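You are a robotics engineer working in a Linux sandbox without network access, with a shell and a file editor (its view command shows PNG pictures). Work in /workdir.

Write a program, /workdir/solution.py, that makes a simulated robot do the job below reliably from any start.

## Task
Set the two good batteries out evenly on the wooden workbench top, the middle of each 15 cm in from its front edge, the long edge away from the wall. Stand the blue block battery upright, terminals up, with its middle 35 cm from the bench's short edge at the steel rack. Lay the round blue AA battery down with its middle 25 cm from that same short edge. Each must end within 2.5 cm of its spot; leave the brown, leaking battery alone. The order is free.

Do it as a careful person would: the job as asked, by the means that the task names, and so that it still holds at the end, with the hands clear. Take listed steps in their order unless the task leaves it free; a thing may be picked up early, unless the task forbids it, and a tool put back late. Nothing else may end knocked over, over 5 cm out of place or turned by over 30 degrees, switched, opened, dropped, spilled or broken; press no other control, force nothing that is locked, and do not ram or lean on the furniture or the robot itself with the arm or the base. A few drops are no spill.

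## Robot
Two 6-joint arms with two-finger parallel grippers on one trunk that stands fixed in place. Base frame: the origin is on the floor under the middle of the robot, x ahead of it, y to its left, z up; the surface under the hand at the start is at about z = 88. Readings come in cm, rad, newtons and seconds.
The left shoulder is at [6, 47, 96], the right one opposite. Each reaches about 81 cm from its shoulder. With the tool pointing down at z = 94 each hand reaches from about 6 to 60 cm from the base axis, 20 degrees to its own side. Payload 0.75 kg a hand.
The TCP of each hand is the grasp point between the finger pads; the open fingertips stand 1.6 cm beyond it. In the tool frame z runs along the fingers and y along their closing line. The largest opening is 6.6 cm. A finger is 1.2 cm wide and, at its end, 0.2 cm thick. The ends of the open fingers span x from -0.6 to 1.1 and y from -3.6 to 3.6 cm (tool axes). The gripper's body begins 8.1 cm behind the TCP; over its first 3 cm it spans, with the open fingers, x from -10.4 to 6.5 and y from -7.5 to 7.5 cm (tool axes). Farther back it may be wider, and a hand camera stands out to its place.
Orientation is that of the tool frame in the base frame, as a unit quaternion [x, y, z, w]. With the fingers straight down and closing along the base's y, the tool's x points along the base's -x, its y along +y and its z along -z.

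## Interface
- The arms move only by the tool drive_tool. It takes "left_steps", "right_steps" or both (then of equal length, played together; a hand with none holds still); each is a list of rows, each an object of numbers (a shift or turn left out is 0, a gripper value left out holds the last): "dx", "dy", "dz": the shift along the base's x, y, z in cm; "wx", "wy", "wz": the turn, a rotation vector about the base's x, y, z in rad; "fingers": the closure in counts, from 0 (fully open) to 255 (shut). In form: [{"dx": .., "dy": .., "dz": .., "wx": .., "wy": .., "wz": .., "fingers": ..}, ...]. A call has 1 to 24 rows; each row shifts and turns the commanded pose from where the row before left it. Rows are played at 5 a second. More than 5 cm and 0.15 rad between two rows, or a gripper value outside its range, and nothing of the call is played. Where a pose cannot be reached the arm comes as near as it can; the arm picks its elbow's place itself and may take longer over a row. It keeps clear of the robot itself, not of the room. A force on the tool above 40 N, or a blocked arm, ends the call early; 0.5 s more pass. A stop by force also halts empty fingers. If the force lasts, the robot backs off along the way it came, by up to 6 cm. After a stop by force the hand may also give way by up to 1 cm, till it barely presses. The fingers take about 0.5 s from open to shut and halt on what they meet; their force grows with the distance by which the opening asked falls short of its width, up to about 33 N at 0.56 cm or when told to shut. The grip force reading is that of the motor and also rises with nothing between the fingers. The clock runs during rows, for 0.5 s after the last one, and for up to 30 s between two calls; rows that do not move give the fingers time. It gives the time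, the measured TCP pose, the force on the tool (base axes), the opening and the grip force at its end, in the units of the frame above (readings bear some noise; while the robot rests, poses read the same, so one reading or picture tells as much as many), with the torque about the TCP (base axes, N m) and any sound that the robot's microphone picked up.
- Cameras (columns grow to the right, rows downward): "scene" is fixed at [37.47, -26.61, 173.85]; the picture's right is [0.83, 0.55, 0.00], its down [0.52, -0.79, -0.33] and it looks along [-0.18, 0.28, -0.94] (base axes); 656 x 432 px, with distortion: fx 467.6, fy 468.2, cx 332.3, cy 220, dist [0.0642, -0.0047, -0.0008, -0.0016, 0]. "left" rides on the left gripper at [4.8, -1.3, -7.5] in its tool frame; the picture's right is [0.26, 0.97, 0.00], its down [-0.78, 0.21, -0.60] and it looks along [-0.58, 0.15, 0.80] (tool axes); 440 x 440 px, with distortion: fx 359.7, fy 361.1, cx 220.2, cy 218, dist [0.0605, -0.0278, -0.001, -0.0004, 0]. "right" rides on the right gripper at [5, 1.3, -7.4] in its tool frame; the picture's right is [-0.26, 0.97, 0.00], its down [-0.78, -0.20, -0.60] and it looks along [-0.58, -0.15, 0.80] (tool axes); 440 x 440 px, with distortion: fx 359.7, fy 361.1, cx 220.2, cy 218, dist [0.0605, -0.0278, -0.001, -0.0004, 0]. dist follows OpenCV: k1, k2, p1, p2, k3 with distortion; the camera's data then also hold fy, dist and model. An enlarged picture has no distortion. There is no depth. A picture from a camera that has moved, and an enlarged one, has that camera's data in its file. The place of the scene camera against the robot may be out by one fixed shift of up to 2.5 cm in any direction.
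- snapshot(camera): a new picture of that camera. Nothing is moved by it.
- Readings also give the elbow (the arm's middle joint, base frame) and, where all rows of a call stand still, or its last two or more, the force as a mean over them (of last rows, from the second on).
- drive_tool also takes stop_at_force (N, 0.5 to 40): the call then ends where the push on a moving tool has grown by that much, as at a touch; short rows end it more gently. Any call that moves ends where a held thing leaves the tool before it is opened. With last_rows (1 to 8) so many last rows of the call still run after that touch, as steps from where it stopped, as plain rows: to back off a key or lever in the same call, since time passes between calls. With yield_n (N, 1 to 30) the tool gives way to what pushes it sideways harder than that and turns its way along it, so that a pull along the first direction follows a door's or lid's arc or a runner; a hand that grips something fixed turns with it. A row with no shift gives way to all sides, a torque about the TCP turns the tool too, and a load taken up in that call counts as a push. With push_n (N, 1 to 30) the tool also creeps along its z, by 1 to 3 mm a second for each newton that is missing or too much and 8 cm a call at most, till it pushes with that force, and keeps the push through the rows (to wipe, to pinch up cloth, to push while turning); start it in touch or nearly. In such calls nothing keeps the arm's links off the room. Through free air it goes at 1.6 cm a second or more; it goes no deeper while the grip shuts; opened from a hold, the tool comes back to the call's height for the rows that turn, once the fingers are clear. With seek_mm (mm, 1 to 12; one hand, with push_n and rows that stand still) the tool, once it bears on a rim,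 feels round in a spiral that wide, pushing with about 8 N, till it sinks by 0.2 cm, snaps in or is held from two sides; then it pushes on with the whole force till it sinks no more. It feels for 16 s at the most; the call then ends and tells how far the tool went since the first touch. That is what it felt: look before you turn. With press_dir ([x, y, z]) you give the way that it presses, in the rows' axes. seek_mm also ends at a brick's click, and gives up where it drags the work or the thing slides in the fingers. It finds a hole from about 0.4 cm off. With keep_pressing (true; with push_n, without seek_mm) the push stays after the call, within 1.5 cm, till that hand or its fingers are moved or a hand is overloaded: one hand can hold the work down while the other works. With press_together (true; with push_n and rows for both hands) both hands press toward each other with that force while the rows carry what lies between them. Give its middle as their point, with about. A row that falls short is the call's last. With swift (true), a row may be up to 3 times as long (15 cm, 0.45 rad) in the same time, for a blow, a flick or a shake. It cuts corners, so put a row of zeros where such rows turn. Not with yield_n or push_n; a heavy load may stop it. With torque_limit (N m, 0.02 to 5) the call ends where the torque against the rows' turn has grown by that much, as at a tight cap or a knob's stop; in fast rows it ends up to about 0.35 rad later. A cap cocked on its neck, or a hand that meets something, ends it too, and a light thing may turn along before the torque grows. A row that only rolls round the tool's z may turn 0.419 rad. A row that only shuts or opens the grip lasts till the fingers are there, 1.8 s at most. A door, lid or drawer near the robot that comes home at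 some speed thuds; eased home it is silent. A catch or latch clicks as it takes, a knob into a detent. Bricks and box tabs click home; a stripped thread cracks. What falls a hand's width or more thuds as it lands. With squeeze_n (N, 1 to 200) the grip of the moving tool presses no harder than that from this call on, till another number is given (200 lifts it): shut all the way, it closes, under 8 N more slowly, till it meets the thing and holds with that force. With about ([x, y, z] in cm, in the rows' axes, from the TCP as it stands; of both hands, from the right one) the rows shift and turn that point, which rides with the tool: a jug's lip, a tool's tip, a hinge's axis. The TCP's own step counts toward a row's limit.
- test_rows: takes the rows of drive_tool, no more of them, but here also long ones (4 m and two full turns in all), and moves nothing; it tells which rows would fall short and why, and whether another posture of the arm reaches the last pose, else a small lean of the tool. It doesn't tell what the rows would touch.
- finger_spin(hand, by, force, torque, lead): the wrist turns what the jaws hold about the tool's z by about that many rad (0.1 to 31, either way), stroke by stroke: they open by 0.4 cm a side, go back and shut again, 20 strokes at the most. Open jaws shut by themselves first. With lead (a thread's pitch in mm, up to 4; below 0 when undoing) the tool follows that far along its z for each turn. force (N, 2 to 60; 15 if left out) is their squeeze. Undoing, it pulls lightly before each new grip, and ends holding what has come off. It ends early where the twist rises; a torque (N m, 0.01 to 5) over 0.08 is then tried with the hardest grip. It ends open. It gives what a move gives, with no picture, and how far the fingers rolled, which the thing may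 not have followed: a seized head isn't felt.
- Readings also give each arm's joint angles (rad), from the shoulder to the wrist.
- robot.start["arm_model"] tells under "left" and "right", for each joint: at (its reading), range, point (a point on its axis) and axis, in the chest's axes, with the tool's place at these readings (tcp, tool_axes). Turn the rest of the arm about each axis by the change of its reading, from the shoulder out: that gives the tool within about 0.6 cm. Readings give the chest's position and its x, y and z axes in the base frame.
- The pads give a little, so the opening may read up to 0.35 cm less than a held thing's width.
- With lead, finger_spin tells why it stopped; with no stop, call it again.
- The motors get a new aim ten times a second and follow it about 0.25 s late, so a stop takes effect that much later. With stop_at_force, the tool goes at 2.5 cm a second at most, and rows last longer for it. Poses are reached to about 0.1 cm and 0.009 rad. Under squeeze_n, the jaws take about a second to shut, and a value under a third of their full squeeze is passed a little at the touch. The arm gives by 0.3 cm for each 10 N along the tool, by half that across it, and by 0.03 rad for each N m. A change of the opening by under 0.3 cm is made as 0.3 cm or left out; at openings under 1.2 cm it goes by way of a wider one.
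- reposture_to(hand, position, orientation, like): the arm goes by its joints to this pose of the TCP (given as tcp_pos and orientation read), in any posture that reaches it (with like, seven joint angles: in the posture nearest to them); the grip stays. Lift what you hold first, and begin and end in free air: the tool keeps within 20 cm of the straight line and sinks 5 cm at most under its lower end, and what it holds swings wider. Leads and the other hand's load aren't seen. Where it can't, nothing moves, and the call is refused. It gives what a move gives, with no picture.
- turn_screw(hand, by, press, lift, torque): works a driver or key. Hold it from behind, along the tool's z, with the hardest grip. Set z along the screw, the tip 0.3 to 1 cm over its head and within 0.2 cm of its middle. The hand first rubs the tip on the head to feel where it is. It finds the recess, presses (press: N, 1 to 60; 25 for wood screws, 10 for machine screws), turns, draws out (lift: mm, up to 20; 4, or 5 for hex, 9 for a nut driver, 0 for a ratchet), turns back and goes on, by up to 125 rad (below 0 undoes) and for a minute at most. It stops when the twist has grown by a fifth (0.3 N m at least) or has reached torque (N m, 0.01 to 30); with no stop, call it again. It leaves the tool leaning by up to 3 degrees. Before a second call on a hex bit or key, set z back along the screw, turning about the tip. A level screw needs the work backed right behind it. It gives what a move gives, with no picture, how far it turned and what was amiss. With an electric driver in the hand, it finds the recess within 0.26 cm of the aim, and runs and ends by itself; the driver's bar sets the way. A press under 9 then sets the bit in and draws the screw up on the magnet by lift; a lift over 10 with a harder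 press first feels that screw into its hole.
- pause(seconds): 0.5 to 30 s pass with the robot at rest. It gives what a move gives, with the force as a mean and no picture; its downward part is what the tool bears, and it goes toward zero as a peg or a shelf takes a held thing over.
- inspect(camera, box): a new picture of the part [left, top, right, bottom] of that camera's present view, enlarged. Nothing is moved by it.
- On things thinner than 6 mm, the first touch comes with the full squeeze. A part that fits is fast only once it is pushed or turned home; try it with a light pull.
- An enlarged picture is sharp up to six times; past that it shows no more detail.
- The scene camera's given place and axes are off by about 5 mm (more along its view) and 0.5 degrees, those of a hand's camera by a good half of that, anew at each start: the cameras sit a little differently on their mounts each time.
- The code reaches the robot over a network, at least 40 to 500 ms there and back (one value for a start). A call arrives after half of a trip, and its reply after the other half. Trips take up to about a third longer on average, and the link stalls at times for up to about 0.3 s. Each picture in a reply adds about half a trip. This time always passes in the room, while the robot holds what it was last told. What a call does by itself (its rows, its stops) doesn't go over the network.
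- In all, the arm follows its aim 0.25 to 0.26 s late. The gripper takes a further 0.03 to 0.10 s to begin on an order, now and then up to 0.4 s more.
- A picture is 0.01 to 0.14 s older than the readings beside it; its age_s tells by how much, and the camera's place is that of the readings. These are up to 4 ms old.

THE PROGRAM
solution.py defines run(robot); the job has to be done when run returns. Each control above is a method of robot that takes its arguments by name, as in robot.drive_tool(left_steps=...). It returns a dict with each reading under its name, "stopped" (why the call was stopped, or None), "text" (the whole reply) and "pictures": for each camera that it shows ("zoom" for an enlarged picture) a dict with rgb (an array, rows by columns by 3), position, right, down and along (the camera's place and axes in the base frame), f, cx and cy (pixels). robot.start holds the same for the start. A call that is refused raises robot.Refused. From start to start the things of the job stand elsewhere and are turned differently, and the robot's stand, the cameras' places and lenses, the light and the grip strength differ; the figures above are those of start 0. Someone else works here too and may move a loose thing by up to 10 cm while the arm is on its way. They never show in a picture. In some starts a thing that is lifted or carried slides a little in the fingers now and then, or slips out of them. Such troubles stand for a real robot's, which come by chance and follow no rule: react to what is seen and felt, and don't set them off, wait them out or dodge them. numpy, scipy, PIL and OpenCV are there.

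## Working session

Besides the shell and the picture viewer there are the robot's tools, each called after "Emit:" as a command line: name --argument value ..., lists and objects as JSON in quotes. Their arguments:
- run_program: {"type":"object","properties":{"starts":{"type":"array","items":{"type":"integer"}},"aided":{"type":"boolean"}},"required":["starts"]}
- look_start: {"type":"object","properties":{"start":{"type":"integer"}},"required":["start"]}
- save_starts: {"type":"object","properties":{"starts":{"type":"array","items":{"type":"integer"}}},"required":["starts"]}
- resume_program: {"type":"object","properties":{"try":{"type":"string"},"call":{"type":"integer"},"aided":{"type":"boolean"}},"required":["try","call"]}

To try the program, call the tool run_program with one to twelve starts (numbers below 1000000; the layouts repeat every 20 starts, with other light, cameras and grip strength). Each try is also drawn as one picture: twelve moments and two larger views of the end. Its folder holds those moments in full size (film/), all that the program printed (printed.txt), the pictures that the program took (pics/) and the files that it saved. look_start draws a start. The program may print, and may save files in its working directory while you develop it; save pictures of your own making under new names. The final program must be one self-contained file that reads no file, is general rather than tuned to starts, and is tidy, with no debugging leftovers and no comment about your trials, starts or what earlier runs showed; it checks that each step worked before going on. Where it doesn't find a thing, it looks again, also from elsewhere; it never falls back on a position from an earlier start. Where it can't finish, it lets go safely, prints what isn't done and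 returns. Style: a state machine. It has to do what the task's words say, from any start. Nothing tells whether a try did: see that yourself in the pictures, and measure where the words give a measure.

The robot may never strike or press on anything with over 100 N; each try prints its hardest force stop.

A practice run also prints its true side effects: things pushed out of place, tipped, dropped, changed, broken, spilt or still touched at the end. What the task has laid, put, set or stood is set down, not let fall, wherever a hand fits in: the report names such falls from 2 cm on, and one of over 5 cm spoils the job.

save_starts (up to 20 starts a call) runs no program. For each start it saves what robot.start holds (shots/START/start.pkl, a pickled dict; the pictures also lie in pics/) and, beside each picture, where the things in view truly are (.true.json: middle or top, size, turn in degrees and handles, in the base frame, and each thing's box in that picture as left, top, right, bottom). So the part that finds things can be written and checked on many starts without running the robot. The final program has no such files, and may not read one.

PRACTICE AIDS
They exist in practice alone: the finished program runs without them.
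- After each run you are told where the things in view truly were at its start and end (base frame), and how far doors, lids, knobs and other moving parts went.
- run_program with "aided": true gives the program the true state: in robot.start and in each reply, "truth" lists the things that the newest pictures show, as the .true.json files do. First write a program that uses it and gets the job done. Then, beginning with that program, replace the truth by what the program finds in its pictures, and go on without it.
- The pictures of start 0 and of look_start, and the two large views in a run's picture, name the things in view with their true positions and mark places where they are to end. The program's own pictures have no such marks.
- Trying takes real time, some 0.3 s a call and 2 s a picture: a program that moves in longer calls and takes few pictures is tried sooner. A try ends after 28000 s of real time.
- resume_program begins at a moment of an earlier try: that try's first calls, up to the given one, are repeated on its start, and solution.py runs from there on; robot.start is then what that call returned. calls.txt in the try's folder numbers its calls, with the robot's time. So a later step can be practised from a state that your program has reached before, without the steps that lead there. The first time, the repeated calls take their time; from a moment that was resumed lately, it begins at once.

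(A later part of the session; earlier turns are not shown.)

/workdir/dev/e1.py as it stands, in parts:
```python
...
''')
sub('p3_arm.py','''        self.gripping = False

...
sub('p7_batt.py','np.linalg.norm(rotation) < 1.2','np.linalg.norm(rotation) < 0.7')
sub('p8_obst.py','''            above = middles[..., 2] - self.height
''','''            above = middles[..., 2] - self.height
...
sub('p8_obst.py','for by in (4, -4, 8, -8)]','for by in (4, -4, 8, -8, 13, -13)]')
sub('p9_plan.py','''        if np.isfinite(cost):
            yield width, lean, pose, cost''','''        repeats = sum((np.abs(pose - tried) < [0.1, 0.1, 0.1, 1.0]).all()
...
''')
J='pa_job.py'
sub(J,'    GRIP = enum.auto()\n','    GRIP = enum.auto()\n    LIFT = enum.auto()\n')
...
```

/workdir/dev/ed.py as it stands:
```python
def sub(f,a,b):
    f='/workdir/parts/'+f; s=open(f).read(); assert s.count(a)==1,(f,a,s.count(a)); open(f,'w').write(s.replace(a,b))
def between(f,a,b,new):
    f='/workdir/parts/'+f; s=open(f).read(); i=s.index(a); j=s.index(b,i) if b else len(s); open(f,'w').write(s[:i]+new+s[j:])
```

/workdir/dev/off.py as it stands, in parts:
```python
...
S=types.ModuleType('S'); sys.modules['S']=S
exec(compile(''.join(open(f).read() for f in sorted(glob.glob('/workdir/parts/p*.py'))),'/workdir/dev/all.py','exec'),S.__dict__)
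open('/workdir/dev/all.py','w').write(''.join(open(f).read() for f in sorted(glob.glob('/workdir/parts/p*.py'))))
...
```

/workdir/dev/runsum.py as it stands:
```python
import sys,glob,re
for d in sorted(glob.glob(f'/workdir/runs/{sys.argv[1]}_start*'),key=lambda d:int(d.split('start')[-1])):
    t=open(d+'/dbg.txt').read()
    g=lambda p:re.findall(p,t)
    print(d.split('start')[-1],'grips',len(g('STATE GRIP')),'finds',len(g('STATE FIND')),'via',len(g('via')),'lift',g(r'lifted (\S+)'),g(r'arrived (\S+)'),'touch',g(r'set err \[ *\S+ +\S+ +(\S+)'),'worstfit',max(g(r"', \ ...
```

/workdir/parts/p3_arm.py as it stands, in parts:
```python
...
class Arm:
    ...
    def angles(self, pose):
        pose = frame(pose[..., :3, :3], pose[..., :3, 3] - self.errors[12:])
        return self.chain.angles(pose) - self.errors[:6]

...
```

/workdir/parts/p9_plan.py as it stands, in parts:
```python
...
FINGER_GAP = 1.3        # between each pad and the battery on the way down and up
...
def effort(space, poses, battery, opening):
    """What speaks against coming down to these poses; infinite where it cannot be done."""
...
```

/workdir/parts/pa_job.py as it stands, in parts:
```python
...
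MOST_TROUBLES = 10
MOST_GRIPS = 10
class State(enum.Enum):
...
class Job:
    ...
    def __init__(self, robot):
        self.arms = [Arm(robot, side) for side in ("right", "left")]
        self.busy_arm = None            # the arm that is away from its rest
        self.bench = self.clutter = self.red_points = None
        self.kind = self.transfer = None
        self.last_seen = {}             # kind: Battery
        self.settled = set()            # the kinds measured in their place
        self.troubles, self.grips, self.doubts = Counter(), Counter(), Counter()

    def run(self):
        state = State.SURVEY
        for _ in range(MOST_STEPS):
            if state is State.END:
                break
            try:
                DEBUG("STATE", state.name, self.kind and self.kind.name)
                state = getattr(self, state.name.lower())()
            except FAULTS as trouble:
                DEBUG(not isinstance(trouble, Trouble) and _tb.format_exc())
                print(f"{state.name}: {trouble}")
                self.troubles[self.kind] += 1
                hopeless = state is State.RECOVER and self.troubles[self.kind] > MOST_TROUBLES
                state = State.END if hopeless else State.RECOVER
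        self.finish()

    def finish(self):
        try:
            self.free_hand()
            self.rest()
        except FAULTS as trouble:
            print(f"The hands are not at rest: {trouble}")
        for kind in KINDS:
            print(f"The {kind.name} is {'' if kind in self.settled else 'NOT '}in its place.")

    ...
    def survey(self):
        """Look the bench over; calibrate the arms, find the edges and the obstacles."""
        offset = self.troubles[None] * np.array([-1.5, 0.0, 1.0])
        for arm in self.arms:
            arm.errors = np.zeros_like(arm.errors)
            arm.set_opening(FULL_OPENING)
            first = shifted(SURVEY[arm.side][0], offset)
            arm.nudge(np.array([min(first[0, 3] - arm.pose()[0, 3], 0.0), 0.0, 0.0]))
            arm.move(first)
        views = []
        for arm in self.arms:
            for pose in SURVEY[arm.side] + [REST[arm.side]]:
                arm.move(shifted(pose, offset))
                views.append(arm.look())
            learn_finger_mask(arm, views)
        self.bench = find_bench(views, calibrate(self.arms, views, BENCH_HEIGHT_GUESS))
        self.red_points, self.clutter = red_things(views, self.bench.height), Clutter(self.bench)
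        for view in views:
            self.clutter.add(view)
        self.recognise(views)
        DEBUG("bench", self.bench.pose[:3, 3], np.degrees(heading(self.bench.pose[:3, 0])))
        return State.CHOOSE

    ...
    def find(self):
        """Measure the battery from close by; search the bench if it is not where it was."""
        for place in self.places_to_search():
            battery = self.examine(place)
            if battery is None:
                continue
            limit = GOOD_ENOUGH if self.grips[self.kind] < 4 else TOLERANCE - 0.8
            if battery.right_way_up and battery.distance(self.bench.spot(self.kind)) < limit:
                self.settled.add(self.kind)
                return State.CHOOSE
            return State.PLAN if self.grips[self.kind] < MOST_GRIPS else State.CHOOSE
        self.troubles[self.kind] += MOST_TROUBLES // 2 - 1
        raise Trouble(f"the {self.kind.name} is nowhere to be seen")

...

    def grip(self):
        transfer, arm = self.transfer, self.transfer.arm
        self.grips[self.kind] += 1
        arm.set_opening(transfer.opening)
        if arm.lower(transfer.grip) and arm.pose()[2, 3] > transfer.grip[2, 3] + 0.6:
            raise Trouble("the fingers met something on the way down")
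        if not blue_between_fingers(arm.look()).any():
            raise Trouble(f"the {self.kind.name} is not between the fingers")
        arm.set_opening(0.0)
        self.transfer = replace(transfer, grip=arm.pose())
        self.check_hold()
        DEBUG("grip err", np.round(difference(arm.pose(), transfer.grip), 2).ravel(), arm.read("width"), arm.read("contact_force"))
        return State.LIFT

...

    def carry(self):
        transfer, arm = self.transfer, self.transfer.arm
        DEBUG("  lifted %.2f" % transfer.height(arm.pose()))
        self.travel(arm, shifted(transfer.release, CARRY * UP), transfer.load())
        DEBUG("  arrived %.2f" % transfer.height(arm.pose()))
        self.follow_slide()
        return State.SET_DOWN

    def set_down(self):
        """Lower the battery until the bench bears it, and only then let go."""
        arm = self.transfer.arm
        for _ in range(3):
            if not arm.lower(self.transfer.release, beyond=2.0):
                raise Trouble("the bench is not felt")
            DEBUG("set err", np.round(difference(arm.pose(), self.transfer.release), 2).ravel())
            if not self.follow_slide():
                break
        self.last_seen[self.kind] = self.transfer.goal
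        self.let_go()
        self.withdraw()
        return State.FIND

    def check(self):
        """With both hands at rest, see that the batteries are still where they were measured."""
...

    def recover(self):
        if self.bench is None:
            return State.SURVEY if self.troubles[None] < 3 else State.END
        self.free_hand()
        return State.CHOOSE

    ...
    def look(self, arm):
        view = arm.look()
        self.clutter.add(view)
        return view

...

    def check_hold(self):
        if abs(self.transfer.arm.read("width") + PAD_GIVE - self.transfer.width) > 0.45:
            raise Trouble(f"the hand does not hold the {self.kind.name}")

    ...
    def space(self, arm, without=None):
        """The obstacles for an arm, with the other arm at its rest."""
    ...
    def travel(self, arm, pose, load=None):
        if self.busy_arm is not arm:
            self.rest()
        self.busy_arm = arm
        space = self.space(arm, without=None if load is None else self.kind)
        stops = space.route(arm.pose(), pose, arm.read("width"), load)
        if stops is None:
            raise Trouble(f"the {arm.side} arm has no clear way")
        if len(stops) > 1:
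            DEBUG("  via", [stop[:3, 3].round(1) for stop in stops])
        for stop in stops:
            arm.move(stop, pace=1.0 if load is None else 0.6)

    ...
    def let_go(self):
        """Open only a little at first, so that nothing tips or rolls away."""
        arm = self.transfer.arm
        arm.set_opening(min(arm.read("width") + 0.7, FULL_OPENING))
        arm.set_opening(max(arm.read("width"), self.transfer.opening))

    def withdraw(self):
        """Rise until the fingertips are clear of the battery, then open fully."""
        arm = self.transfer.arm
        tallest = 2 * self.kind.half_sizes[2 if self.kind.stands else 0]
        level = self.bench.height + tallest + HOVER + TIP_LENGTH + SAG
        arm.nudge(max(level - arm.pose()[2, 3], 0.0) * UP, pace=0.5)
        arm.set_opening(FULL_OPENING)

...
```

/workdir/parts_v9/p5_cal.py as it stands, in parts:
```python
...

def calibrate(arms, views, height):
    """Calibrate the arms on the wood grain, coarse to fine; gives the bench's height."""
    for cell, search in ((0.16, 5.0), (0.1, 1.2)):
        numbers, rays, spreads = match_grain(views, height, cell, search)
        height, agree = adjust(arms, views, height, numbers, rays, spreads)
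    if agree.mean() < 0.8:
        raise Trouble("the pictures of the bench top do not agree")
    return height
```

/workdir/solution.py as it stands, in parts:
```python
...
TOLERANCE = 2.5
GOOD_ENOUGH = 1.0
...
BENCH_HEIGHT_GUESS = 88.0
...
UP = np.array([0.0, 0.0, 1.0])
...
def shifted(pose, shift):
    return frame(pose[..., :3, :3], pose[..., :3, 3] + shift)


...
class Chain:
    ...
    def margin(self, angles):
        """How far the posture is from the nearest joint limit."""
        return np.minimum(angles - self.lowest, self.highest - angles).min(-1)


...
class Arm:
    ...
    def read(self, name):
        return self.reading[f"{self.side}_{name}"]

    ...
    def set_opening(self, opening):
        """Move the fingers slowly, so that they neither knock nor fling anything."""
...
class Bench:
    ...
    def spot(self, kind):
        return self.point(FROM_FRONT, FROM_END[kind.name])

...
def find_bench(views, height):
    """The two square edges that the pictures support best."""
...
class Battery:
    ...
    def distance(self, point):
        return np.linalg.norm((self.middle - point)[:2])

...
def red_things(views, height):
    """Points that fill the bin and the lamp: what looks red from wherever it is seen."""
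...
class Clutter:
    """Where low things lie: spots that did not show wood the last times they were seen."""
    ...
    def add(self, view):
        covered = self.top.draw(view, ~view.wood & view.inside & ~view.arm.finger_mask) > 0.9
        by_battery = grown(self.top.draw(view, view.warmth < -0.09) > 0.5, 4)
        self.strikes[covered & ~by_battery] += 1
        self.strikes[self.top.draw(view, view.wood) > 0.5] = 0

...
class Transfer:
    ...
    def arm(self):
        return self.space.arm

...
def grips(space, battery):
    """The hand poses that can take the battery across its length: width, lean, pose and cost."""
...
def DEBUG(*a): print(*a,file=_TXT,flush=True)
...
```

Emit:
run_program --starts '[1,4,5,6,8,10,11,12,13,15,17,18]'

```text
start 1: the program ran to its end; ended at 316 s after 186 calls; force stops 0; side effects: none; picture: runs/011_start1/film.png
truly, at the start (base frame, cm): block battery middle [44.7, 24.8, 90.4], turned -76.0 degrees; aa battery middle [37.1, -22.8, 88.7], turned -30.0 degrees; sponge middle [37.6, 87.0, 89.6]; kitchen scale middle [44.6, 57.0, 88.9], turned -90.0 degrees; leaking dead battery middle [53.0, 8.0, 88.7], turned -90.0 degrees; desk lamp middle [63.7, -21.0, 110.8], turned -110.0 degrees; desk lamp switch middle [68.8, -27.9, 90.2], slid to -0.0 (shut 0.0, open 0.2); insulating tape middle [40.6, 31.0, 88.9], turned -90.0 degrees
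truly, at the end (base frame, cm): block battery middle [42.1, 1.0, 90.4], turned -60.0 degrees; workbench top top [57.6, 45.0, 88.0], turned -90.0 degrees; aa battery middle [42.4, -9.1, 88.7], turned -15.0 degrees; insulating tape middle [40.6, 31.0, 88.9], turned -90.0 degrees; leaking dead battery middle [53.0, 8.0, 88.7], turned -90.0 degrees; right workbench drawer middle [45.3, 9.6, 75.8], slid to 0.0 (shut 0.0, open 38.5)
truly, parts that move: desk lamp switch slides from 0 (shut) to 2 (open) mm: -0 at the start, -0 to -0 on the way, -0 at the end; right workbench drawer slides from 0 (shut) to 385 (open) mm: 0 at the start, 0 to 0 on the way, 0 at the end; kitchen scale tare button slides from 0 (shut) to 2 (open) mm: -0 at the start, -0 to -0 on the way, -0 at the end
injected: stale places
APPROACH: the AA battery is not where it was
CARRY: injected: the held thing left the tool
CARRY: injected: the held thing left the tool
The AA battery is in its place.
The block battery is in its place.

start 4: the program ran to its end; ended at 357 s after 198 calls; force stops 0; side effects: none; picture: runs/011_start4/film.png
truly, at the start (base frame, cm): block battery middle [30.9, 10.8, 90.4], turned 121.0 degrees; aa battery middle [30.7, -23.1, 88.7], turned -30.0 degrees; leaking dead battery middle [48.0, 8.0, 88.7], turned -90.0 degrees; insulating tape middle [35.6, 31.0, 88.9], turned -90.0 degrees; desk lamp middle [58.7, -21.0, 110.8], turned -110.0 degrees; battery bin middle [67.6, 18.0, 94.2], turned -90.0 degrees
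truly, at the end (base frame, cm): block battery middle [37.4, 0.5, 90.4], turned -177.0 degrees; workbench top top [52.6, 45.0, 88.0], turned -90.0 degrees; aa battery middle [37.7, -9.3, 88.7], turned -14.0 degrees; insulating tape middle [35.6, 31.0, 88.9], turned -90.0 degrees; leaking dead battery middle [48.0, 8.0, 88.7], turned -90.0 degrees; right workbench drawer middle [40.3, 9.6, 75.8], slid to 0.0 (shut 0.0, open 38.5); desk lamp middle [58.7, -21.0, 110.8], turned -110.0 degrees
truly, parts that move: desk lamp switch slides from 0 (shut) to 2 (open) mm: -0 at the start, -0 to -0 on the way, -0 at the end; right workbench drawer slides from 0 (shut) to 385 (open) mm: 0 at the start, 0 to 0 on the way, 0 at the end
injected: nothing known
CARRY: injected: the held thing left the tool
LIFT: the right arm stopped: stopped in row 7 (right hand): the held thing left the tool; the commanded pose is now the measured one
CARRY: injected: the held thing left the tool
The AA battery is in its place.
The block battery is in its place.

start 5: the program ran to its end; ended at 324 s after 183 calls; force stops 0; side effects: none; picture: runs/011_start5/film.png
truly, at the start (base frame, cm): block battery middle [40.9, 15.7, 90.4], turned -32.0 degrees; workbench top top [52.6, 45.0, 88.0], turned -90.0 degrees; aa battery middle [34.4, -24.6, 88.7], turned -30.0 degrees; leaking dead battery middle [48.0, 8.0, 88.7], turned -90.0 degrees; insulating tape middle [35.6, 31.0, 88.9], turned -90.0 degrees; desk lamp middle [58.7, -21.0, 110.8], turned -110.0 degrees; battery bin middle [67.6, 18.0, 94.2], turned -90.0 degrees; desk lamp switch middle [63.8, -27.9, 90.2], slid to -0.0 (shut 0.0, open 0.2)
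truly, at the end (base frame, cm): block battery middle [37.4, 0.5, 90.4], turned -45.0 degrees; workbench top top [52.6, 45.0, 88.0], turned -90.0 degrees; aa battery middle [37.2, -9.2, 88.7], turned -44.0 degrees; insulating tape middle [35.6, 31.0, 88.9], turned -90.0 degrees; kitchen scale tare button middle [31.0, 51.5, 89.9], slid to -0.0 (shut 0.0, open 0.2); leaking dead battery middle [48.0, 8.0, 88.7], turned -90.0 degrees; kitchen scale middle [39.6, 57.0, 88.9], turned -90.0 degrees; desk lamp middle [58.7, -21.0, 110.8], turned -110.0 degrees; desk lamp switch middle [63.8, -27.9, 90.2], slid to -0.0 (shut 0.0, open 0.2)
truly, parts that move: desk lamp switch slides from 0 (shut) to 2 (open) mm: -0 at the start, -0 to -0 on the way, -0 at the end; kitchen scale tare button slides from 0 (shut) to 2 (open) mm: -0 at the start, -0 to -0 on the way, -0 at the end; right workbench drawer slides from 0 (shut) to 385 (open) mm: 0 at the start, 0 to 0 on the way, 0 at the end; radio tuning knob turns from 0 (shut) to 270 (open) degrees: 0 at the start, 0 to 0 on the way, 0 at the end; radio volume knob turns from 0 (shut) to 270 (open) degrees: 0 at the start, 0 to 0 on the way, 0 at the end
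injected: stale places
APPROACH: the AA battery is not where it was
CARRY: injected: the held thing left the tool
CARRY: injected: the held thing left the tool
The AA battery is in its place.
The block battery is in its place.

start 6: the program ran to its end; ended at 394 s after 225 calls; force stops 0; side effects: none; picture: runs/011_start6/film.png
truly, at the start (base frame, cm): block battery middle [45.8, 20.3, 90.4], turned -47.0 degrees; workbench top top [52.6, 40.0, 88.0], turned -90.0 degrees; aa battery middle [28.1, -19.3, 88.7], turned -30.0 degrees; leaking dead battery middle [48.0, 3.0, 88.7], turned -90.0 degrees; insulating tape middle [35.6, 26.0, 88.9], turned -90.0 degrees; desk lamp middle [58.7, -26.0, 110.8], turned -110.0 degrees; desk lamp switch middle [63.8, -32.9, 90.2], slid to -0.0 (shut 0.0, open 0.2); battery bin middle [67.6, 13.0, 94.2], turned -90.0 degrees; kitchen scale tare button middle [31.0, 46.5, 89.9], slid to -0.0 (shut 0.0, open 0.2)
truly, at the end (base frame, cm): block battery middle [37.5, -4.2, 90.4], turned -15.0 degrees; workbench top top [52.6, 40.0, 88.0], turned -90.0 degrees; aa battery middle [37.0, -14.4, 88.7], turned -120.0 degrees; insulating tape middle [35.6, 26.0, 88.9], turned -90.0 degrees; kitchen scale tare button middle [31.0, 46.5, 89.9], slid to -0.0 (shut 0.0, open 0.2); kitchen scale middle [39.6, 52.0, 88.9], turned -90.0 degrees; leaking dead battery middle [48.0, 3.0, 88.7], turned -90.0 degrees; right workbench drawer middle [40.3, 4.6, 75.8], slid to 0.0 (shut 0.0, open 38.5); desk lamp middle [58.7, -26.0, 110.8], turned -110.0 degrees
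truly, parts that move: desk lamp switch slides from 0 (shut) to 2 (open) mm: -0 at the start, -0 to -0 on the way, -0 at the end; kitchen scale tare button slides from 0 (shut) to 2 (open) mm: -0 at the start, -0 to -0 on the way, -0 at the end; radio tuning knob turns from 0 (shut) to 270 (open) degrees: 0 at the start, 0 to 0 on the way, 0 at the end; right workbench drawer slides from 0 (shut) to 385 (open) mm: 0 at the start, 0 to 0 on the way, 0 at the end
SURVEY: injected: survey failed
APPROACH: the AA battery is not where it was
CARRY: injected: the held thing left the tool
The block battery slid in the fingers.
CARRY: the left arm stopped: stopped in row 8 (left hand): the held thing left the tool; the commanded pose is now the measured one
The AA battery is in its place.
The block battery is in its place.

start 8: the program ran to its end; ended at 342 s after 183 calls; force stops 0; side effects: none; picture: runs/011_start8/film.png
truly, at the start (base frame, cm): block battery middle [34.9, 18.7, 90.4], turned -35.0 degrees; aa battery middle [29.0, -22.5, 88.7], turned -30.0 degrees; leaking dead battery middle [53.0, 13.0, 88.7], turned -90.0 degrees; insulating tape middle [40.6, 36.0, 88.9], turned -90.0 degrees; right workbench drawer middle [45.3, 14.6, 75.8], slid to 0.0 (shut 0.0, open 38.5); desk lamp middle [63.7, -16.0, 110.8], turned -110.0 degrees
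truly, at the end (base frame, cm): block battery middle [42.6, 5.8, 90.4], turned 1.0 degrees; workbench top top [57.6, 50.0, 88.0], turned -90.0 degrees; aa battery middle [42.3, -4.4, 88.7], turned -14.0 degrees; insulating tape middle [40.6, 36.0, 88.9], turned -90.0 degrees; leaking dead battery middle [53.0, 13.0, 88.7], turned -90.0 degrees; kitchen scale tare button middle [36.0, 56.5, 89.9], slid to -0.0 (shut 0.0, open 0.2); right workbench drawer middle [45.3, 14.6, 75.8], slid to 0.0 (shut 0.0, open 38.5)
truly, parts that move: right workbench drawer slides from 0 (shut) to 385 (open) mm: 0 at the start, 0 to 0 on the way, 0 at the end; kitchen scale tare button slides from 0 (shut) to 2 (open) mm: -0 at the start, -0 to -0 on the way, -0 at the end; desk lamp switch slides from 0 (shut) to 2 (open) mm: -0 at the start, -0 to -0 on the way, -0 at the end
injected: stale places
CARRY: injected: the held thing left the tool
CARRY: injected: the held thing left the tool
The AA battery is in its place.
The block battery is in its place.

start 10: the program ran to its end; ended at 414 s after 228 calls; force stops 0; side effects: none; picture: runs/011_start10/film.png
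truly, at the start (base frame, cm): block battery middle [37.9, 19.3, 90.4], turned -178.0 degrees; aa battery middle [24.8, -9.2, 88.7], turned -30.0 degrees; leaking dead battery middle [48.0, 8.0, 88.7], turned -90.0 degrees; insulating tape middle [35.6, 31.0, 88.9], turned -90.0 degrees; desk lamp middle [58.7, -21.0, 110.8], turned -110.0 degrees
truly, at the end (base frame, cm): block battery middle [37.6, 0.9, 90.4], turned 73.0 degrees; workbench top top [52.6, 45.0, 88.0], turned -90.0 degrees; aa battery middle [37.5, -9.3, 88.7], turned -45.0 degrees; insulating tape middle [35.6, 31.0, 88.9], turned -90.0 degrees; leaking dead battery middle [48.0, 8.0, 88.7], turned -90.0 degrees; desk lamp middle [58.7, -21.0, 110.8], turned -110.0 degrees
truly, parts that move: desk lamp switch slides from 0 (shut) to 2 (open) mm: -0 at the start, -0 to -0 on the way, -0 at the end; kitchen scale tare button slides from 0 (shut) to 2 (open) mm: -0 at the start, -0 to -0 on the way, -0 at the end; right workbench drawer slides from 0 (shut) to 385 (open) mm: 0 at the start, 0 to 0 on the way, 0 at the end; radio tuning knob turns from 0 (shut) to 270 (open) degrees: 0 at the start, 0 to 0 on the way, 0 at the end
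CARRY: injected: stop while holding
CARRY: injected: the held thing left the tool
The block battery slid in the fingers.
The AA battery is in its place.
The block battery is in its place.

start 11: the program ran to its end; ended at 369 s after 217 calls; force stops 0; side effects: aa battery was let fall 4 cm into its place; picture: runs/011_start11/film.png
truly, at the start (base frame, cm): block battery middle [41.9, 20.7, 90.4], turned 14.0 degrees; aa battery middle [33.7, -7.8, 88.7], turned -30.0 degrees; insulating tape middle [40.6, 31.0, 88.9], turned -90.0 degrees; leaking dead battery middle [53.0, 8.0, 88.7], turned -90.0 degrees; desk lamp middle [63.7, -21.0, 110.8], turned -110.0 degrees
truly, at the end (base frame, cm): block battery middle [42.3, 0.5, 90.4], turned -15.0 degrees; workbench top top [57.6, 45.0, 88.0], turned -90.0 degrees; aa battery middle [41.8, -10.1, 88.7], turned -60.0 degrees; insulating tape middle [40.6, 31.0, 88.9], turned -90.0 degrees; leaking dead battery middle [53.0, 8.0, 88.7], turned -90.0 degrees; right workbench drawer middle [45.3, 9.6, 75.8], slid to 0.0 (shut 0.0, open 38.5)
truly, parts that move: right workbench drawer slides from 0 (shut) to 385 (open) mm: 0 at the start, 0 to 0 on the way, 0 at the end; desk lamp switch slides from 0 (shut) to 2 (open) mm: -0 at the start, -0 to -0 on the way, -0 at the end; kitchen scale tare button slides from 0 (shut) to 2 (open) mm: -0 at the start, -0 to -0 on the way, -0 at the end; radio tuning knob turns from 0 (shut) to 270 (open) degrees: 0 at the start, 0 to 0 on the way, 0 at the end; radio volume knob turns from 0 (shut) to 270 (open) degrees: 0 at the start, 0 to 0 on the way, 0 at the end
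injected: nothing known
APPROACH: the AA battery is not where it was
CARRY: injected: the held thing left the tool
CARRY: the right arm stopped: stopped in row 8 (right hand): the held thing left the tool; the commanded pose is now the measured one
CARRY: injected: the held thing left the tool
The AA battery is in its place.
The block battery is in its place.

start 12: the program ran to its end; ended at 355 s after 222 calls; force stops 0; side effects: none; picture: runs/011_start12/film.png
truly, at the start (base frame, cm): block battery middle [42.6, 25.1, 90.4], turned -159.0 degrees; aa battery middle [26.0, -6.7, 88.7], turned -30.0 degrees; insulating tape middle [35.6, 31.0, 88.9], turned -90.0 degrees; leaking dead battery middle [48.0, 8.0, 88.7], turned -90.0 degrees; desk lamp middle [58.5, -20.7, 110.8], turned -114.0 degrees; battery bin middle [67.6, 18.0, 94.2], turned -90.0 degrees
truly, at the end (base frame, cm): block battery middle [37.2, 0.9, 90.4], turned -164.0 degrees; workbench top top [52.6, 45.0, 88.0], turned -90.0 degrees; aa battery middle [37.3, -9.5, 88.7], turned -45.0 degrees; insulating tape middle [35.6, 31.0, 88.9], turned -90.0 degrees; leaking dead battery middle [48.0, 8.0, 88.7], turned -90.0 degrees; desk lamp middle [58.5, -20.7, 110.8], turned -114.0 degrees; desk lamp switch middle [63.2, -27.9, 90.2], slid to -0.0 (shut 0.0, open 0.2)
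truly, parts that move: desk lamp switch slides from 0 (shut) to 2 (open) mm: -0 at the start, -0 to -0 on the way, -0 at the end; kitchen scale tare button slides from 0 (shut) to 2 (open) mm: -0 at the start, -0 to -0 on the way, -0 at the end; right workbench drawer slides from 0 (shut) to 385 (open) mm: 0 at the start, 0 to 0 on the way, 0 at the end; radio tuning knob turns from 0 (shut) to 270 (open) degrees: 0 at the start, 0 to 0 on the way, 0 at the end; radio volume knob turns from 0 (shut) to 270 (open) degrees: 0 at the start, 0 to 0 on the way, 0 at the end
injected: nothing known
CARRY: injected: the held thing left the tool
CARRY: injected: the held thing left the tool
The AA battery is in its place.
The block battery is in its place.

start 13: the program ran to its end; ended at 277 s after 178 calls; force stops 0; side effects: none; picture: runs/011_start13/film.png
truly, at the start (base frame, cm): block battery middle [23.0, 19.5, 90.4], turned 105.0 degrees; workbench top top [52.6, 45.0, 88.0], turned -90.0 degrees; aa battery middle [25.6, -16.1, 88.7], turned -30.0 degrees; insulating tape middle [35.6, 31.0, 88.9], turned -90.0 degrees; leaking dead battery middle [48.0, 8.0, 88.7], turned -90.0 degrees; desk lamp middle [58.7, -21.0, 110.8], turned -110.0 degrees; desk lamp switch middle [63.8, -27.9, 90.2], slid to -0.0 (shut 0.0, open 0.2)
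truly, at the end (base frame, cm): block battery middle [37.4, 0.5, 90.4], turned 90.0 degrees; workbench top top [52.6, 45.0, 88.0], turned -90.0 degrees; aa battery middle [37.4, -9.3, 88.7], turned -31.0 degrees; insulating tape middle [35.6, 31.0, 88.9], turned -90.0 degrees; kitchen scale tare button middle [31.0, 51.5, 89.9], slid to -0.0 (shut 0.0, open 0.2); leaking dead battery middle [48.0, 8.0, 88.7], turned -90.0 degrees; kitchen scale middle [39.6, 57.0, 88.9], turned -90.0 degrees; desk lamp middle [58.7, -21.0, 110.8], turned -110.0 degrees
truly, parts that move: desk lamp switch slides from 0 (shut) to 2 (open) mm: -0 at the start, -0 to -0 on the way, -0 at the end; kitchen scale tare button slides from 0 (shut) to 2 (open) mm: -0 at the start, -0 to -0 on the way, -0 at the end; radio tuning knob turns from 0 (shut) to 270 (open) degrees: 0 at the start, 0 to 0 on the way, 0 at the end; right workbench drawer slides from 0 (shut) to 385 (open) mm: 0 at the start, 0 to 0 on the way, 0 at the end
injected: nothing known
CARRY: injected: the held thing left the tool
CARRY: injected: the held thing left the tool
The AA battery is in its place.
The block battery is in its place.

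start 15: the program ran to its end; ended at 396 s after 202 calls; force stops 0; side effects: none; picture: runs/011_start15/film.png
truly, at the start (base frame, cm): block battery middle [41.4, 15.5, 90.4], turned -38.0 degrees; aa battery middle [33.7, -22.3, 88.7], turned -30.0 degrees; sponge middle [32.6, 82.0, 89.6]; kitchen scale middle [39.6, 52.0, 88.9], turned -90.0 degrees; desk lamp middle [58.7, -26.0, 110.8], turned -110.0 degrees; leaking dead battery middle [48.0, 3.0, 88.7], turned -90.0 degrees; third right parts cabinet drawer middle [74.1, 81.5, 98.2], slid to 0.0 (shut 0.0, open 12.5); desk lamp switch middle [63.8, -32.9, 90.2], slid to -0.0 (shut 0.0, open 0.2); bottom right parts cabinet drawer middle [74.1, 81.5, 90.9], slid to 0.0 (shut 0.0, open 12.5); radio middle [73.8, 48.1, 97.6], turned -86.0 degrees; insulating tape middle [35.6, 26.0, 88.9], turned -90.0 degrees
truly, at the end (base frame, cm): block battery middle [37.3, -4.5, 90.4], turned 165.0 degrees; workbench top top [52.6, 40.0, 88.0], turned -90.0 degrees; aa battery middle [37.3, -14.1, 88.7], turned -30.0 degrees; insulating tape middle [35.6, 26.0, 88.9], turned -90.0 degrees; kitchen scale middle [39.6, 52.0, 88.9], turned -90.0 degrees; leaking dead battery middle [48.0, 3.0, 88.7], turned -90.0 degrees; right workbench drawer middle [40.3, 4.6, 75.8], slid to 0.0 (shut 0.0, open 38.5); desk lamp middle [58.7, -26.0, 110.8], turned -110.0 degrees
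truly, parts that move: third right parts cabinet drawer slides from 0 (shut) to 125 (open) mm: 0 at the start, 0 to 0 on the way, 0 at the end; desk lamp switch slides from 0 (shut) to 2 (open) mm: -0 at the start, -0 to -0 on the way, -0 at the end; bottom right parts cabinet drawer slides from 0 (shut) to 125 (open) mm: 0 at the start, 0 to 0 on the way, 0 at the end; kitchen scale tare button slides from 0 (shut) to 2 (open) mm: -0 at the start, -0 to -0 on the way, -0 at the end; right workbench drawer slides from 0 (shut) to 385 (open) mm: 0 at the start, 0 to 0 on the way, 0 at the end; radio tuning knob turns from 0 (shut) to 270 (open) degrees: 0 at the start, 0 to 0 on the way, 0 at the end; radio volume knob turns from 0 (shut) to 270 (open) degrees: 0 at the start, 0 to 0 on the way, 0 at the end
injected: stale places
APPROACH: the AA battery is not where it was
CARRY: injected: the held thing left the tool
The block battery slid in the fingers.
CARRY: injected: the held thing left the tool
CARRY: the left arm stopped: stopped in row 15 (left hand): the held thing left the tool; the commanded pose is now the measured one
The AA battery is in its place.
The block battery is in its place.

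start 17: the program ran to its end; ended at 357 s after 217 calls; force stops 0; side effects: none; picture: runs/011_start17/film.png
truly, at the start (base frame, cm): block battery middle [41.8, 9.5, 90.4], turned -83.0 degrees; workbench top top [52.6, 45.0, 88.0], turned -90.0 degrees; aa battery middle [25.4, -25.7, 88.7], turned -30.0 degrees; leaking dead battery middle [48.0, 8.0, 88.7], turned -90.0 degrees; insulating tape middle [35.6, 31.0, 88.9], turned -90.0 degrees; desk lamp middle [58.7, -21.0, 110.8], turned -110.0 degrees; desk lamp switch middle [63.8, -27.9, 90.2], slid to -0.0 (shut 0.0, open 0.2); battery bin middle [67.6, 18.0, 94.2], turned -90.0 degrees
truly, at the end (base frame, cm): block battery middle [37.6, 1.1, 90.4], turned -74.0 degrees; workbench top top [52.6, 45.0, 88.0], turned -90.0 degrees; aa battery middle [37.1, -9.2, 88.7], turned -30.0 degrees; insulating tape middle [35.6, 31.0, 88.9], turned -90.0 degrees; kitchen scale tare button middle [31.0, 51.5, 89.9], slid to -0.0 (shut 0.0, open 0.2); leaking dead battery middle [48.0, 8.0, 88.7], turned -90.0 degrees; right workbench drawer middle [40.3, 9.6, 75.8], slid to 0.0 (shut 0.0, open 38.5); kitchen scale middle [39.6, 57.0, 88.9], turned -90.0 degrees; desk lamp middle [58.7, -21.0, 110.8], turned -110.0 degrees
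truly, parts that move: desk lamp switch slides from 0 (shut) to 2 (open) mm: -0 at the start, -0 to -0 on the way, -0 at the end; kitchen scale tare button slides from 0 (shut) to 2 (open) mm: -0 at the start, -0 to -0 on the way, -0 at the end; right workbench drawer slides from 0 (shut) to 385 (open) mm: 0 at the start, 0 to 0 on the way, 0 at the end; radio volume knob turns from 0 (shut) to 270 (open) degrees: 0 at the start, 0 to 0 on the way, 0 at the end
injected: stale places
CARRY: injected: the held thing left the tool
CARRY: injected: the held thing left the tool
The AA battery is in its place.
The block battery is in its place.

start 18: the program ran to its end; ended at 286 s after 177 calls; force stops 0; side effects: none; picture: runs/011_start18/film.png
truly, at the start (base frame, cm): block battery middle [47.5, 21.1, 90.4], turned -144.0 degrees; workbench top top [57.6, 40.0, 88.0], turned -90.0 degrees; aa battery middle [29.6, -21.2, 88.7], turned -30.0 degrees; sponge middle [37.6, 82.0, 89.6]; kitchen scale middle [44.6, 52.0, 88.9], turned -90.0 degrees; desk lamp middle [63.7, -26.0, 110.8], turned -110.0 degrees; leaking dead battery middle [53.0, 3.0, 88.7], turned -90.0 degrees; desk lamp switch middle [68.8, -32.9, 90.2], slid to -0.0 (shut 0.0, open 0.2); right workbench drawer middle [45.3, 4.6, 75.8], slid to 0.0 (shut 0.0, open 38.5)
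truly, at the end (base frame, cm): block battery middle [42.5, -4.3, 90.4], turned 136.0 degrees; workbench top top [57.6, 40.0, 88.0], turned -90.0 degrees; aa battery middle [42.4, -14.2, 88.7], turned -29.0 degrees; insulating tape middle [40.6, 26.0, 88.9], turned -90.0 degrees; kitchen scale middle [44.6, 52.0, 88.9], turned -90.0 degrees; leaking dead battery middle [53.0, 3.0, 88.7], turned -90.0 degrees; right workbench drawer middle [45.3, 4.6, 75.8], slid to 0.0 (shut 0.0, open 38.5)
truly, parts that move: desk lamp switch slides from 0 (shut) to 2 (open) mm: -0 at the start, -0 to -0 on the way, -0 at the end; right workbench drawer slides from 0 (shut) to 385 (open) mm: 0 at the start, 0 to 0 on the way, 0 at the end; kitchen scale tare button slides from 0 (shut) to 2 (open) mm: -0 at the start, -0 to -0 on the way, -0 at the end; radio tuning knob turns from 0 (shut) to 270 (open) degrees: 0 at the start, 0 to 0 on the way, 0 at the end; radio volume knob turns from 0 (shut) to 270 (open) degrees: 0 at the start, 0 to 0 on the way, 0 at the end
CARRY: injected: stop while holding
CARRY: injected: the held thing left the tool
The AA battery is in its place.
The block battery is in its place.
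```

```bash
cd /workdir && python dev/runsum.py 011 | sed "s/'CARRY: injected: the held thing left the tool'/D/g; s/\[[^[]*injected.*//; s/'//g" | cut -c1-200; for s in 4 11 6 15; do echo == $s; grep -v -e "   low" -e "seen \[\]" -e "  pic" -e "STATE" -e ident runs/011_start$s/dbg.txt | grep -B6 -A5 " STOP" | sed 's/array//g; s/ battery//g' | cut -c1-130; done; grep -h via runs/011*/dbg.txt | sed 's/array//g' | cut -c1-110
```

```text
1 grips 4 finds 7 via 0 lift [2.65, 2.62] [4.26, 3.78] touch [0.24, 0.36] worstfit 0.13 again 0.05 
4 grips 5 finds 7 via 0 lift [2.78, 2.40] [3.70, 2.75] touch [0.02, 0.29] worstfit 0.05 again 0.07 
5 grips 4 finds 7 via 0 lift [2.29, 2.27] [3.95, 4.18] touch [0.18, -0.06] worstfit 0.19 again 0.11 
6 grips 4 finds 7 via 1 lift [3.31, 2.43] [4.73, 4.11] touch [0.25, -0.08] worstfit 0.09 again 0.05 
8 grips 4 finds 6 via 0 lift [2.74, 2.91] [3.95, 3.98] touch [0., 0.02] worstfit 0.08 again 0.04 
10 grips 5 finds 7 via 0 lift [2.36, 2.41, 2.86] [3.98, 3.55, 4.24] touch [0.12, 0.19, -0.39, -0.] worstfit 0.07 again 0.05 
11 grips 5 finds 8 via 0 lift [2.59, 2.61, 2.62] [3.35, 4.45] touch [0.28, -0.1] worstfit 0.16 again 0.06 
12 grips 5 finds 7 via 0 lift [2.37, 2.59, 2.32] [4.15, 3.78, 3.94] touch [0.05, 0.19, 0.27] worstfit 0.05 again 0.05 
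13 grips 4 finds 6 via 0 lift [2.67, 2.77] [3.95, 3.87] touch [0.05, 0.27] worstfit 0.07 again 0.04 
15 grips 5 finds 8 via 0 lift [2.27, 2.60, 2.62] [3.85, 3.77] touch [0.13, 0.02] worstfit 0.05 again 0.07 
17 grips 5 finds 7 via 0 lift [2.22, 2.58, 2.66] [3.77, 3.65, 3.54] touch [0.21, -0.04, 0.39] worstfit 0.05 again 0.05 
18 grips 4 finds 6 via 0 lift [2.63, 2.31] [3.91, 4.09] touch [0.18, 0.23] worstfit 0.04 again 0.05 
== 4
False
PRINT CARRY: injected: the held thing left the tool
  seen [('AA', 0, 0.03, ([10.09, 15.55]), ([-0.9,  0.4,  0. ]))]
plan right 1.44 1.59 [(([ 32.3, -18.9,  90. ]), -24, 0), (([37.4, -9.5, 90. ]), -15, 0)]
  again 0.01 [ 0.05 -0.04] -0.8
grip err [-0.04 -0.08  0.17 -0.    0.    0.  ] 1.31 [1.4, 2.4, 6.2]
  STOP 84 149.2 stopped in row 7 (right hand): the held thing left the tool; the commanded pose is now the measured one
False
PRINT LIFT: the right arm stopped: stopped in row 7 (right hand): the held thing left the tool; the commanded pose is now the meas
  seen [('AA', 0, 0.02, ([ 9.67, 14.74]), ([-1. ,  0.3, -0. ]))]
plan right 1.44 2.11 [(([ 31.9, -19.7,  90. ]), -198, 0), (([37.4, -9.5, 90. ]), -195, 0)]
  again 0.01 [-0.3   0.02] 0.2
== 11
  seen [('AA', 0, 0.07, ([ 8.06, 20.93]), ([-0.6,  0.8, -0. ]))]
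plan right 1.44 1.65 [(([ 35.1, -13.4,  90.2]), -233, 0), (([42. , -9.3, 90.2]), -240, 0)]
  again 0.01 [-0.06  0.07] 0.2
grip err [ 0.05 -0.02  0.17 -0.    0.01 -0.  ] 1.31 [-4.3, -4.5, 3.1]
  hand 0.03 0.01 [-0.   0.  -0.1 -2. ]
  lifted 2.59
  STOP 93 150.6 stopped in row 8 (right hand): the held thing left the tool; the commanded pose is now the measured one
False
PRINT CARRY: the right arm stopped: stopped in row 8 (right hand): the held thing left the tool; the commanded pose is now the mea
  seen [('AA', 0, 0.05, ([14.38, 24.18]), ([-0.5,  0.9, -0. ]))]
  seen [('AA', 0, 0.07, ([14.47, 24.26]), ([-0.5,  0.9,  0. ]))]
  seen [('bl', 2, 0.04, ([14.47, 54.99]), ([0., 0., 1.]))]
== 6
  seen [('bl', 2, 0.03, ([23.55, 59.59]), ([0., 0., 1.]))]
plan left 1.76 3.81 [(([46.2, 20.2, 90.7]), -46, 24), (([37.5, -4.3, 90.7]), -75, 24)]
  again 0.05 [0.01 0.01] -0.6
grip err [-0.54  0.34 -0.04  0.01  0.02 -0.  ] 1.66 [5.4, -1.6, 8.0]
  hand 0.42 0.03 [  1.1   0.1   1.3 -26.8]
PRINT The block slid in the fingers.
  STOP 179 308.0 stopped in row 8 (left hand): the held thing left the tool; the commanded pose is now the measured one
False
PRINT CARRY: the left arm stopped: stopped in row 8 (left hand): the held thing left the tool; the commanded pose is now the measu
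  seen [('bl', 1, 0.05, ([15.07, 49.62]), ([-0.9,  0.3, -0. ]))]
plan left 2.6 8.43 [(([36.7, 10.6, 90.1]), -199, -45), (([37.8, -3.4, 91.6]), -105, 45)]
  again 0.03 [ 0.04 -0.04] 2.5
== 15
  seen [('bl', 1, 0.02, ([14.36, 49.26]), ([-0.5,  0.9, -0. ]))]
plan left 2.6 2.28 [(([36.7, 10. , 89.8]), -62, 0), (([31.4, 10.8, 89.8]), -15, 0)]
  again 0.03 [-0.06  0.01] 0.1
grip err [-0.05 -0.02  0.03 -0.    0.   -0.  ] 2.54 [5.6, -6.9, 9.2]
  hand 0.05 0.04 [ 0.1 -0.  -0.4  9. ]
  lifted 2.60
  STOP 156 303.1 stopped in row 15 (left hand): the held thing left the tool; the commanded pose is now the measured one
False
PRINT CARRY: the left arm stopped: stopped in row 15 (left hand): the held thing left the tool; the commanded pose is now the meas
  seen [('bl', 1, 0.02, ([ 8.81, 50.25]), ([-0.9,  0.4, -0. ]))]
plan left 2.6 8.28 [(([30.2, 11.4, 89.8]), -203, -45), (([37.5, -3.3, 91.3]), -105, 45)]
  again 0.03 [ 0.03 -0.05] 1.7
  via [([40.3,  1.6, 97.2]), ([35.3,  3.5, 99.5])]
```

```bash
cd /workdir/dev && cat > e3.py <<'EOF'
from ed import *
J='pa_job.py'
sub(J,'''        self.settled = set()            # the kinds measured in their place
''','''        self.settled = set()            # the kinds measured in their place
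        self.dropped = set()            # the kinds that slipped out and are yet to be set down
''')
sub(J,'''        self.bench = find_bench(views, calibrate(self.arms, views, BENCH_HEIGHT_GUESS))
        self.red_points, self.clutter = red_things(views, self.bench.height), Clutter(self.bench)
        for view in views:
            self.clutter.add(view)
''','''        bench = find_bench(views, calibrate(self.arms, views))
        self.red_points, self.clutter = red_things(views, bench.height), Clutter(bench)
        self.bench = bench
        for view in views:
            self.clutter.add(view)
''')
sub('p5_cal.py','''def calibrate(arms, views, height):
    """Calibrate the arms on the wood grain, coarse to fine; gives the bench's height."""
''','''def calibrate(arms, views):
    """Calibrate the arms on the wood grain, coarse to fine; gives the bench's height."""
    height = BENCH_HEIGHT_GUESS
''')
sub(J,'''            limit = GOOD_ENOUGH if self.grips[self.kind] < 4 else TOLERANCE - 0.8
            if battery.right_way_up and battery.distance(self.bench.spot(self.kind)) < limit:
''','''            if self.in_place(battery):
''')
sub(J,'''    def check_hold(self):''','''    def in_place(self, battery):
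        """Whether it was set down well on its spot; after many grips, less is asked."""
        kind = battery.kind
        limit = GOOD_ENOUGH if self.grips[kind] < 4 else TOLERANCE - 0.8
        set_down = kind not in self.dropped or self.grips[kind] >= MOST_GRIPS
        return set_down and battery.right_way_up and battery.distance(self.bench.spot(kind)) < limit

    def check_hold(self):''')
sub(J,'''        arm.set_opening(max(arm.read("width"), self.transfer.opening))
''','''        arm.set_opening(max(arm.read("width"), self.transfer.opening))
        self.dropped.discard(self.kind)
''')
sub(J,'''                self.let_go()
        self.withdraw()
''','''                self.let_go()
            else:
                self.dropped.add(self.kind)
        self.withdraw()
''')
sub(J,'''        if len(stops) > 1:
            DEBUG("  via", [stop[:3, 3].round(1) for stop in stops])
''','''        DEBUG("  way" if len(stops) == 1 else ("  via", [stop[:3, 3].round(1) for stop in stops]))
''')
sub(J,'''    def grip(self):
''','''    def grip(self):
        """Come down around the battery, see it between the fingers, close and feel its width."""
''')
sub(J,'''    def carry(self):
''','''    def carry(self):
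        """Bring the battery over its goal, and see how it sits in the fingers there."""
''')
sub(J,'''    def recover(self):
''','''    def recover(self):
        """After a trouble, free the hand and begin anew with a look."""
''')
sub(J,'''    def finish(self):
''','''    def finish(self):
        """Let go, take the hands away and say what is done and what is not."""
''')
EOF
python e3.py && cat > final.py <<'EOF'
import glob,re,ast,builtins
src=''.join(open(f).read() for f in sorted(glob.glob('/workdir/parts/p*.py')))
src='\n'.join(l for l in src.split('\n') if not l.strip().startswith('DEBUG('))
src=re.sub(r'\n{4,}','\n\n\n',src).rstrip()+'\n'
assert 'DEBUG' not in src
open('/workdir/solution.py','w').write(src)
tree=ast.parse(src)
loads={n.id for n in ast.walk(tree) if isinstance(n,ast.Name) and isinstance(n.ctx,ast.Load)}|{n.attr for n in ast.walk(tree) if isinstance(n,ast.Attribute) and isinstance(n.ctx,ast.Load)}
defs={n.name for n in ast.walk(tree) if isinstance(n,(ast.FunctionDef,ast.ClassDef))}|{n.id for n in ast.walk(tree) if isinstance(n,ast.Name) and isinstance(n.ctx,ast.Store)}|{n.attr for n in ast.walk(tree) if isinstance(n,ast.Attribute) and isinstance(n.ctx,ast.Store)}|{(a.asname or a.name) for n in ast.walk(tree) if isinstance(n,(ast.Import,ast.ImportFrom)) for a in n.names}
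args={a.arg for n in ast.walk(tree) if isinstance(n,ast.arguments) for a in n.args}|{n.name for n in ast.walk(tree) if isinstance(n,ast.ExceptHandler)}
print('unused',sorted(defs-loads))
print('undefined',sorted({n.id for n in ast.walk(tree) if isinstance(n,ast.Name)}-defs-args-set(dir(builtins))))
for f in ast.walk(tree):
    if isinstance(f,ast.FunctionDef):
        ld={n.id for n in ast.walk(f) if isinstance(n,ast.Name) and isinstance(n.ctx,ast.Load)}
        st={n.id for n in ast.walk(f) if isinstance(n,ast.Name) and isinstance(n.ctx,ast.Store)}|{a.arg for a in f.args.args}
        if st-ld-{'_','self'}: print('unused local',f.name,st-ld-{'_','self'})
for i,l in enumerate(src.split('\n'),1):
    if len(l)>100: print(i,len(l),l)
print(src.count('\n'),'lines')
EOF
python final.py
```

```text
unused ['_', '__init__', 'approach', 'carry', 'check', 'choose', 'find', 'lift', 'plan', 'recover', 'survey']
undefined ['entries']
169 101                      (30, 12, 102, -35, 0, 0), (32, 8, 100, -50, 25, 15), (33, 18, 106, -90, -10, 0),
469 101     scaled = np.r_[np.concatenate([arm.errors for arm in arms]), height - BENCH_HEIGHT_GUESS] / prior
834 104 FINGER = np.array([[0.2, 0.2, 1.0, 0.7], [0.2, 0.5, -0.4, 1.0], [0, 1.0, -2.4, 1.6], [0, 1.6, -5, 2.5]])
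989 103     margin = np.minimum(space.arm.chain.margin(angles), space.arm.chain.margin(space.arm.angles(high)))
1019 102             releases = shifted(releases, spot + turned.half_height * UP - (releases @ held)[:, :3, 3])
1022 103             costs = grip_cost + effort(space, releases, goals[0], width + 2 * FINGER_GAP) + 0.5 * twist
1057 101     return [poses[k] for k in np.argsort(cost) if gap[k] > 2.0 and arm.chain.margin(angles[k]) > 0.1]
1408 lines
```

```bash
cd /workdir/dev && cat > e4.py <<'EOF'
from ed import *
J='pa_job.py'
sub(J,'''                self.troubles[self.kind] += 1
                hopeless = state is State.RECOVER and self.troubles[self.kind] > MOST_TROUBLES
                state = State.END if hopeless else State.RECOVER
''','''                self.troubles[self.kind] += 1
                self.failures[state] += 1
                vital = state in (State.SURVEY, State.CHECK, State.RECOVER)
                state = State.END if vital and self.failures[state] >= 3 else State.RECOVER
''')
sub(J,'''        self.troubles, self.grips, self.doubts = Counter(), Counter(), Counter()
''','''        self.troubles, self.grips, self.doubts = Counter(), Counter(), Counter()    # by kind
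        self.failures = Counter()       # by state
''')
sub(J,'offset = self.troubles[None] *','offset = self.failures[State.SURVEY] *')
sub(J,'return State.SURVEY if self.troubles[None] < 3 else State.END','return State.SURVEY')
sub('p3_arm.py','''                     (30, 12, 102, -35, 0, 0), (32, 8, 100, -50, 25, 15), (33, 18, 106, -90, -10, 0),
                     (40, 22, 122, -80, 45, 0), (24, 16, 124, -50, 45, 0)),''','''                     (30, 12, 102, -35, 0, 0), (32, 8, 100, -50, 25, 15),
                     (33, 18, 106, -90, -10, 0), (40, 22, 122, -80, 45, 0),
                     (24, 16, 124, -50, 45, 0)),''')
sub('p5_cal.py','''    scaled = np.r_[np.concatenate([arm.errors for arm in arms]), height - BENCH_HEIGHT_GUESS] / prior''','''    scaled = np.concatenate([arm.errors for arm in arms] + [[height - BENCH_HEIGHT_GUESS]]) / prior''')
sub('p8_obst.py','''[0.2, 0.5, -0.4, 1.0], [0, 1.0,''','''[0.2, 0.5, -0.4, 1.0],
                   [0, 1.0,''')
sub('p9_plan.py','''    margin = np.minimum(space.arm.chain.margin(angles), space.arm.chain.margin(space.arm.angles(high)))''','''    margin = space.arm.chain.margin(np.array([angles, space.arm.angles(high)])).min(0)''')
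sub('p9_plan.py','''            releases = shifted(releases, spot + turned.half_height * UP - (releases @ held)[:, :3, 3])
''','''            middle = spot + turned.half_height * UP
            releases = shifted(releases, middle - (releases @ held)[:, :3, 3])
''')
sub('p9_plan.py','''            costs = grip_cost + effort(space, releases, goals[0], width + 2 * FINGER_GAP) + 0.5 * twist''','''            costs = (grip_cost + 0.5 * twist
                     + effort(space, releases, goals[0], width + 2 * FINGER_GAP))''')
sub('p9_plan.py','''    return [poses[k] for k in np.argsort(cost) if gap[k] > 2.0 and arm.chain.margin(angles[k]) > 0.1]''','''    usable = (gap > 2.0) & (arm.chain.margin(angles) > 0.1)
    return [poses[k] for k in np.argsort(cost) if usable[k]]''')
EOF
python e4.py && python final.py && cd .. && python -c "import solution" && grep -n "#" solution.py | cut -c1-120 | grep -v -- "-----" && md5sum solution.py && cp solution.py dev/final_v1.py
```

```text
unused ['_', '__init__', 'approach', 'carry', 'check', 'choose', 'find', 'lift', 'plan', 'recover', 'survey']
undefined ['entries']
1415 lines
24:# The job.
29:EDGE_ROUNDING = 0.6     # the flat top begins this far inside the board's outline
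31:# The robot.
36:SAG = 1.2               # how far joint friction may leave a moving hand under its command
37:FRICTION_FORCE = 7.0    # what it adds to the force reading on the way down
45:# Besides Trouble, what the reckoning on an odd picture may raise.
161:# Hand poses close to the robot: x, y, z, then yaw, lean and roll in degrees.
678:        if battery.kind is AA:      # its cap is grey
684:        return contrast - 0.22      # terminals stand out, the foot is plain
809:    solid[..., :-2] |= solid[..., 2:].copy()        # undersides are out of sight
834:# Spheres that enclose a finger (y counts from its pad) and the hand: x, y, z, radius.
840:LOAD_RADIUS = 2.0       # leaves room for a battery to slide
918:FINGER_GAP = 1.3        # between each pad and the battery on the way down and up
919:HOVER = 3.0             # of the fingertips over the battery
920:CARRY = 3.8             # of the battery over the bench
1097:        self.busy_arm = None            # the arm that is away from its rest
1100:        self.last_seen = {}             # kind: Battery
1101:        self.settled = set()            # the kinds measured in their place
1102:        self.dropped = set()            # the kinds that slipped out and are yet to be set down
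1103:        self.troubles, self.grips, self.doubts = Counter(), Counter(), Counter()    # by kind
1104:        self.failures = Counter()       # by state
1131:    # ---- states
1267:    # ---- seeing
1350:    # ---- moving
8ad8229e3aa9beeb322d40e54ff8c8a8  solution.py
```

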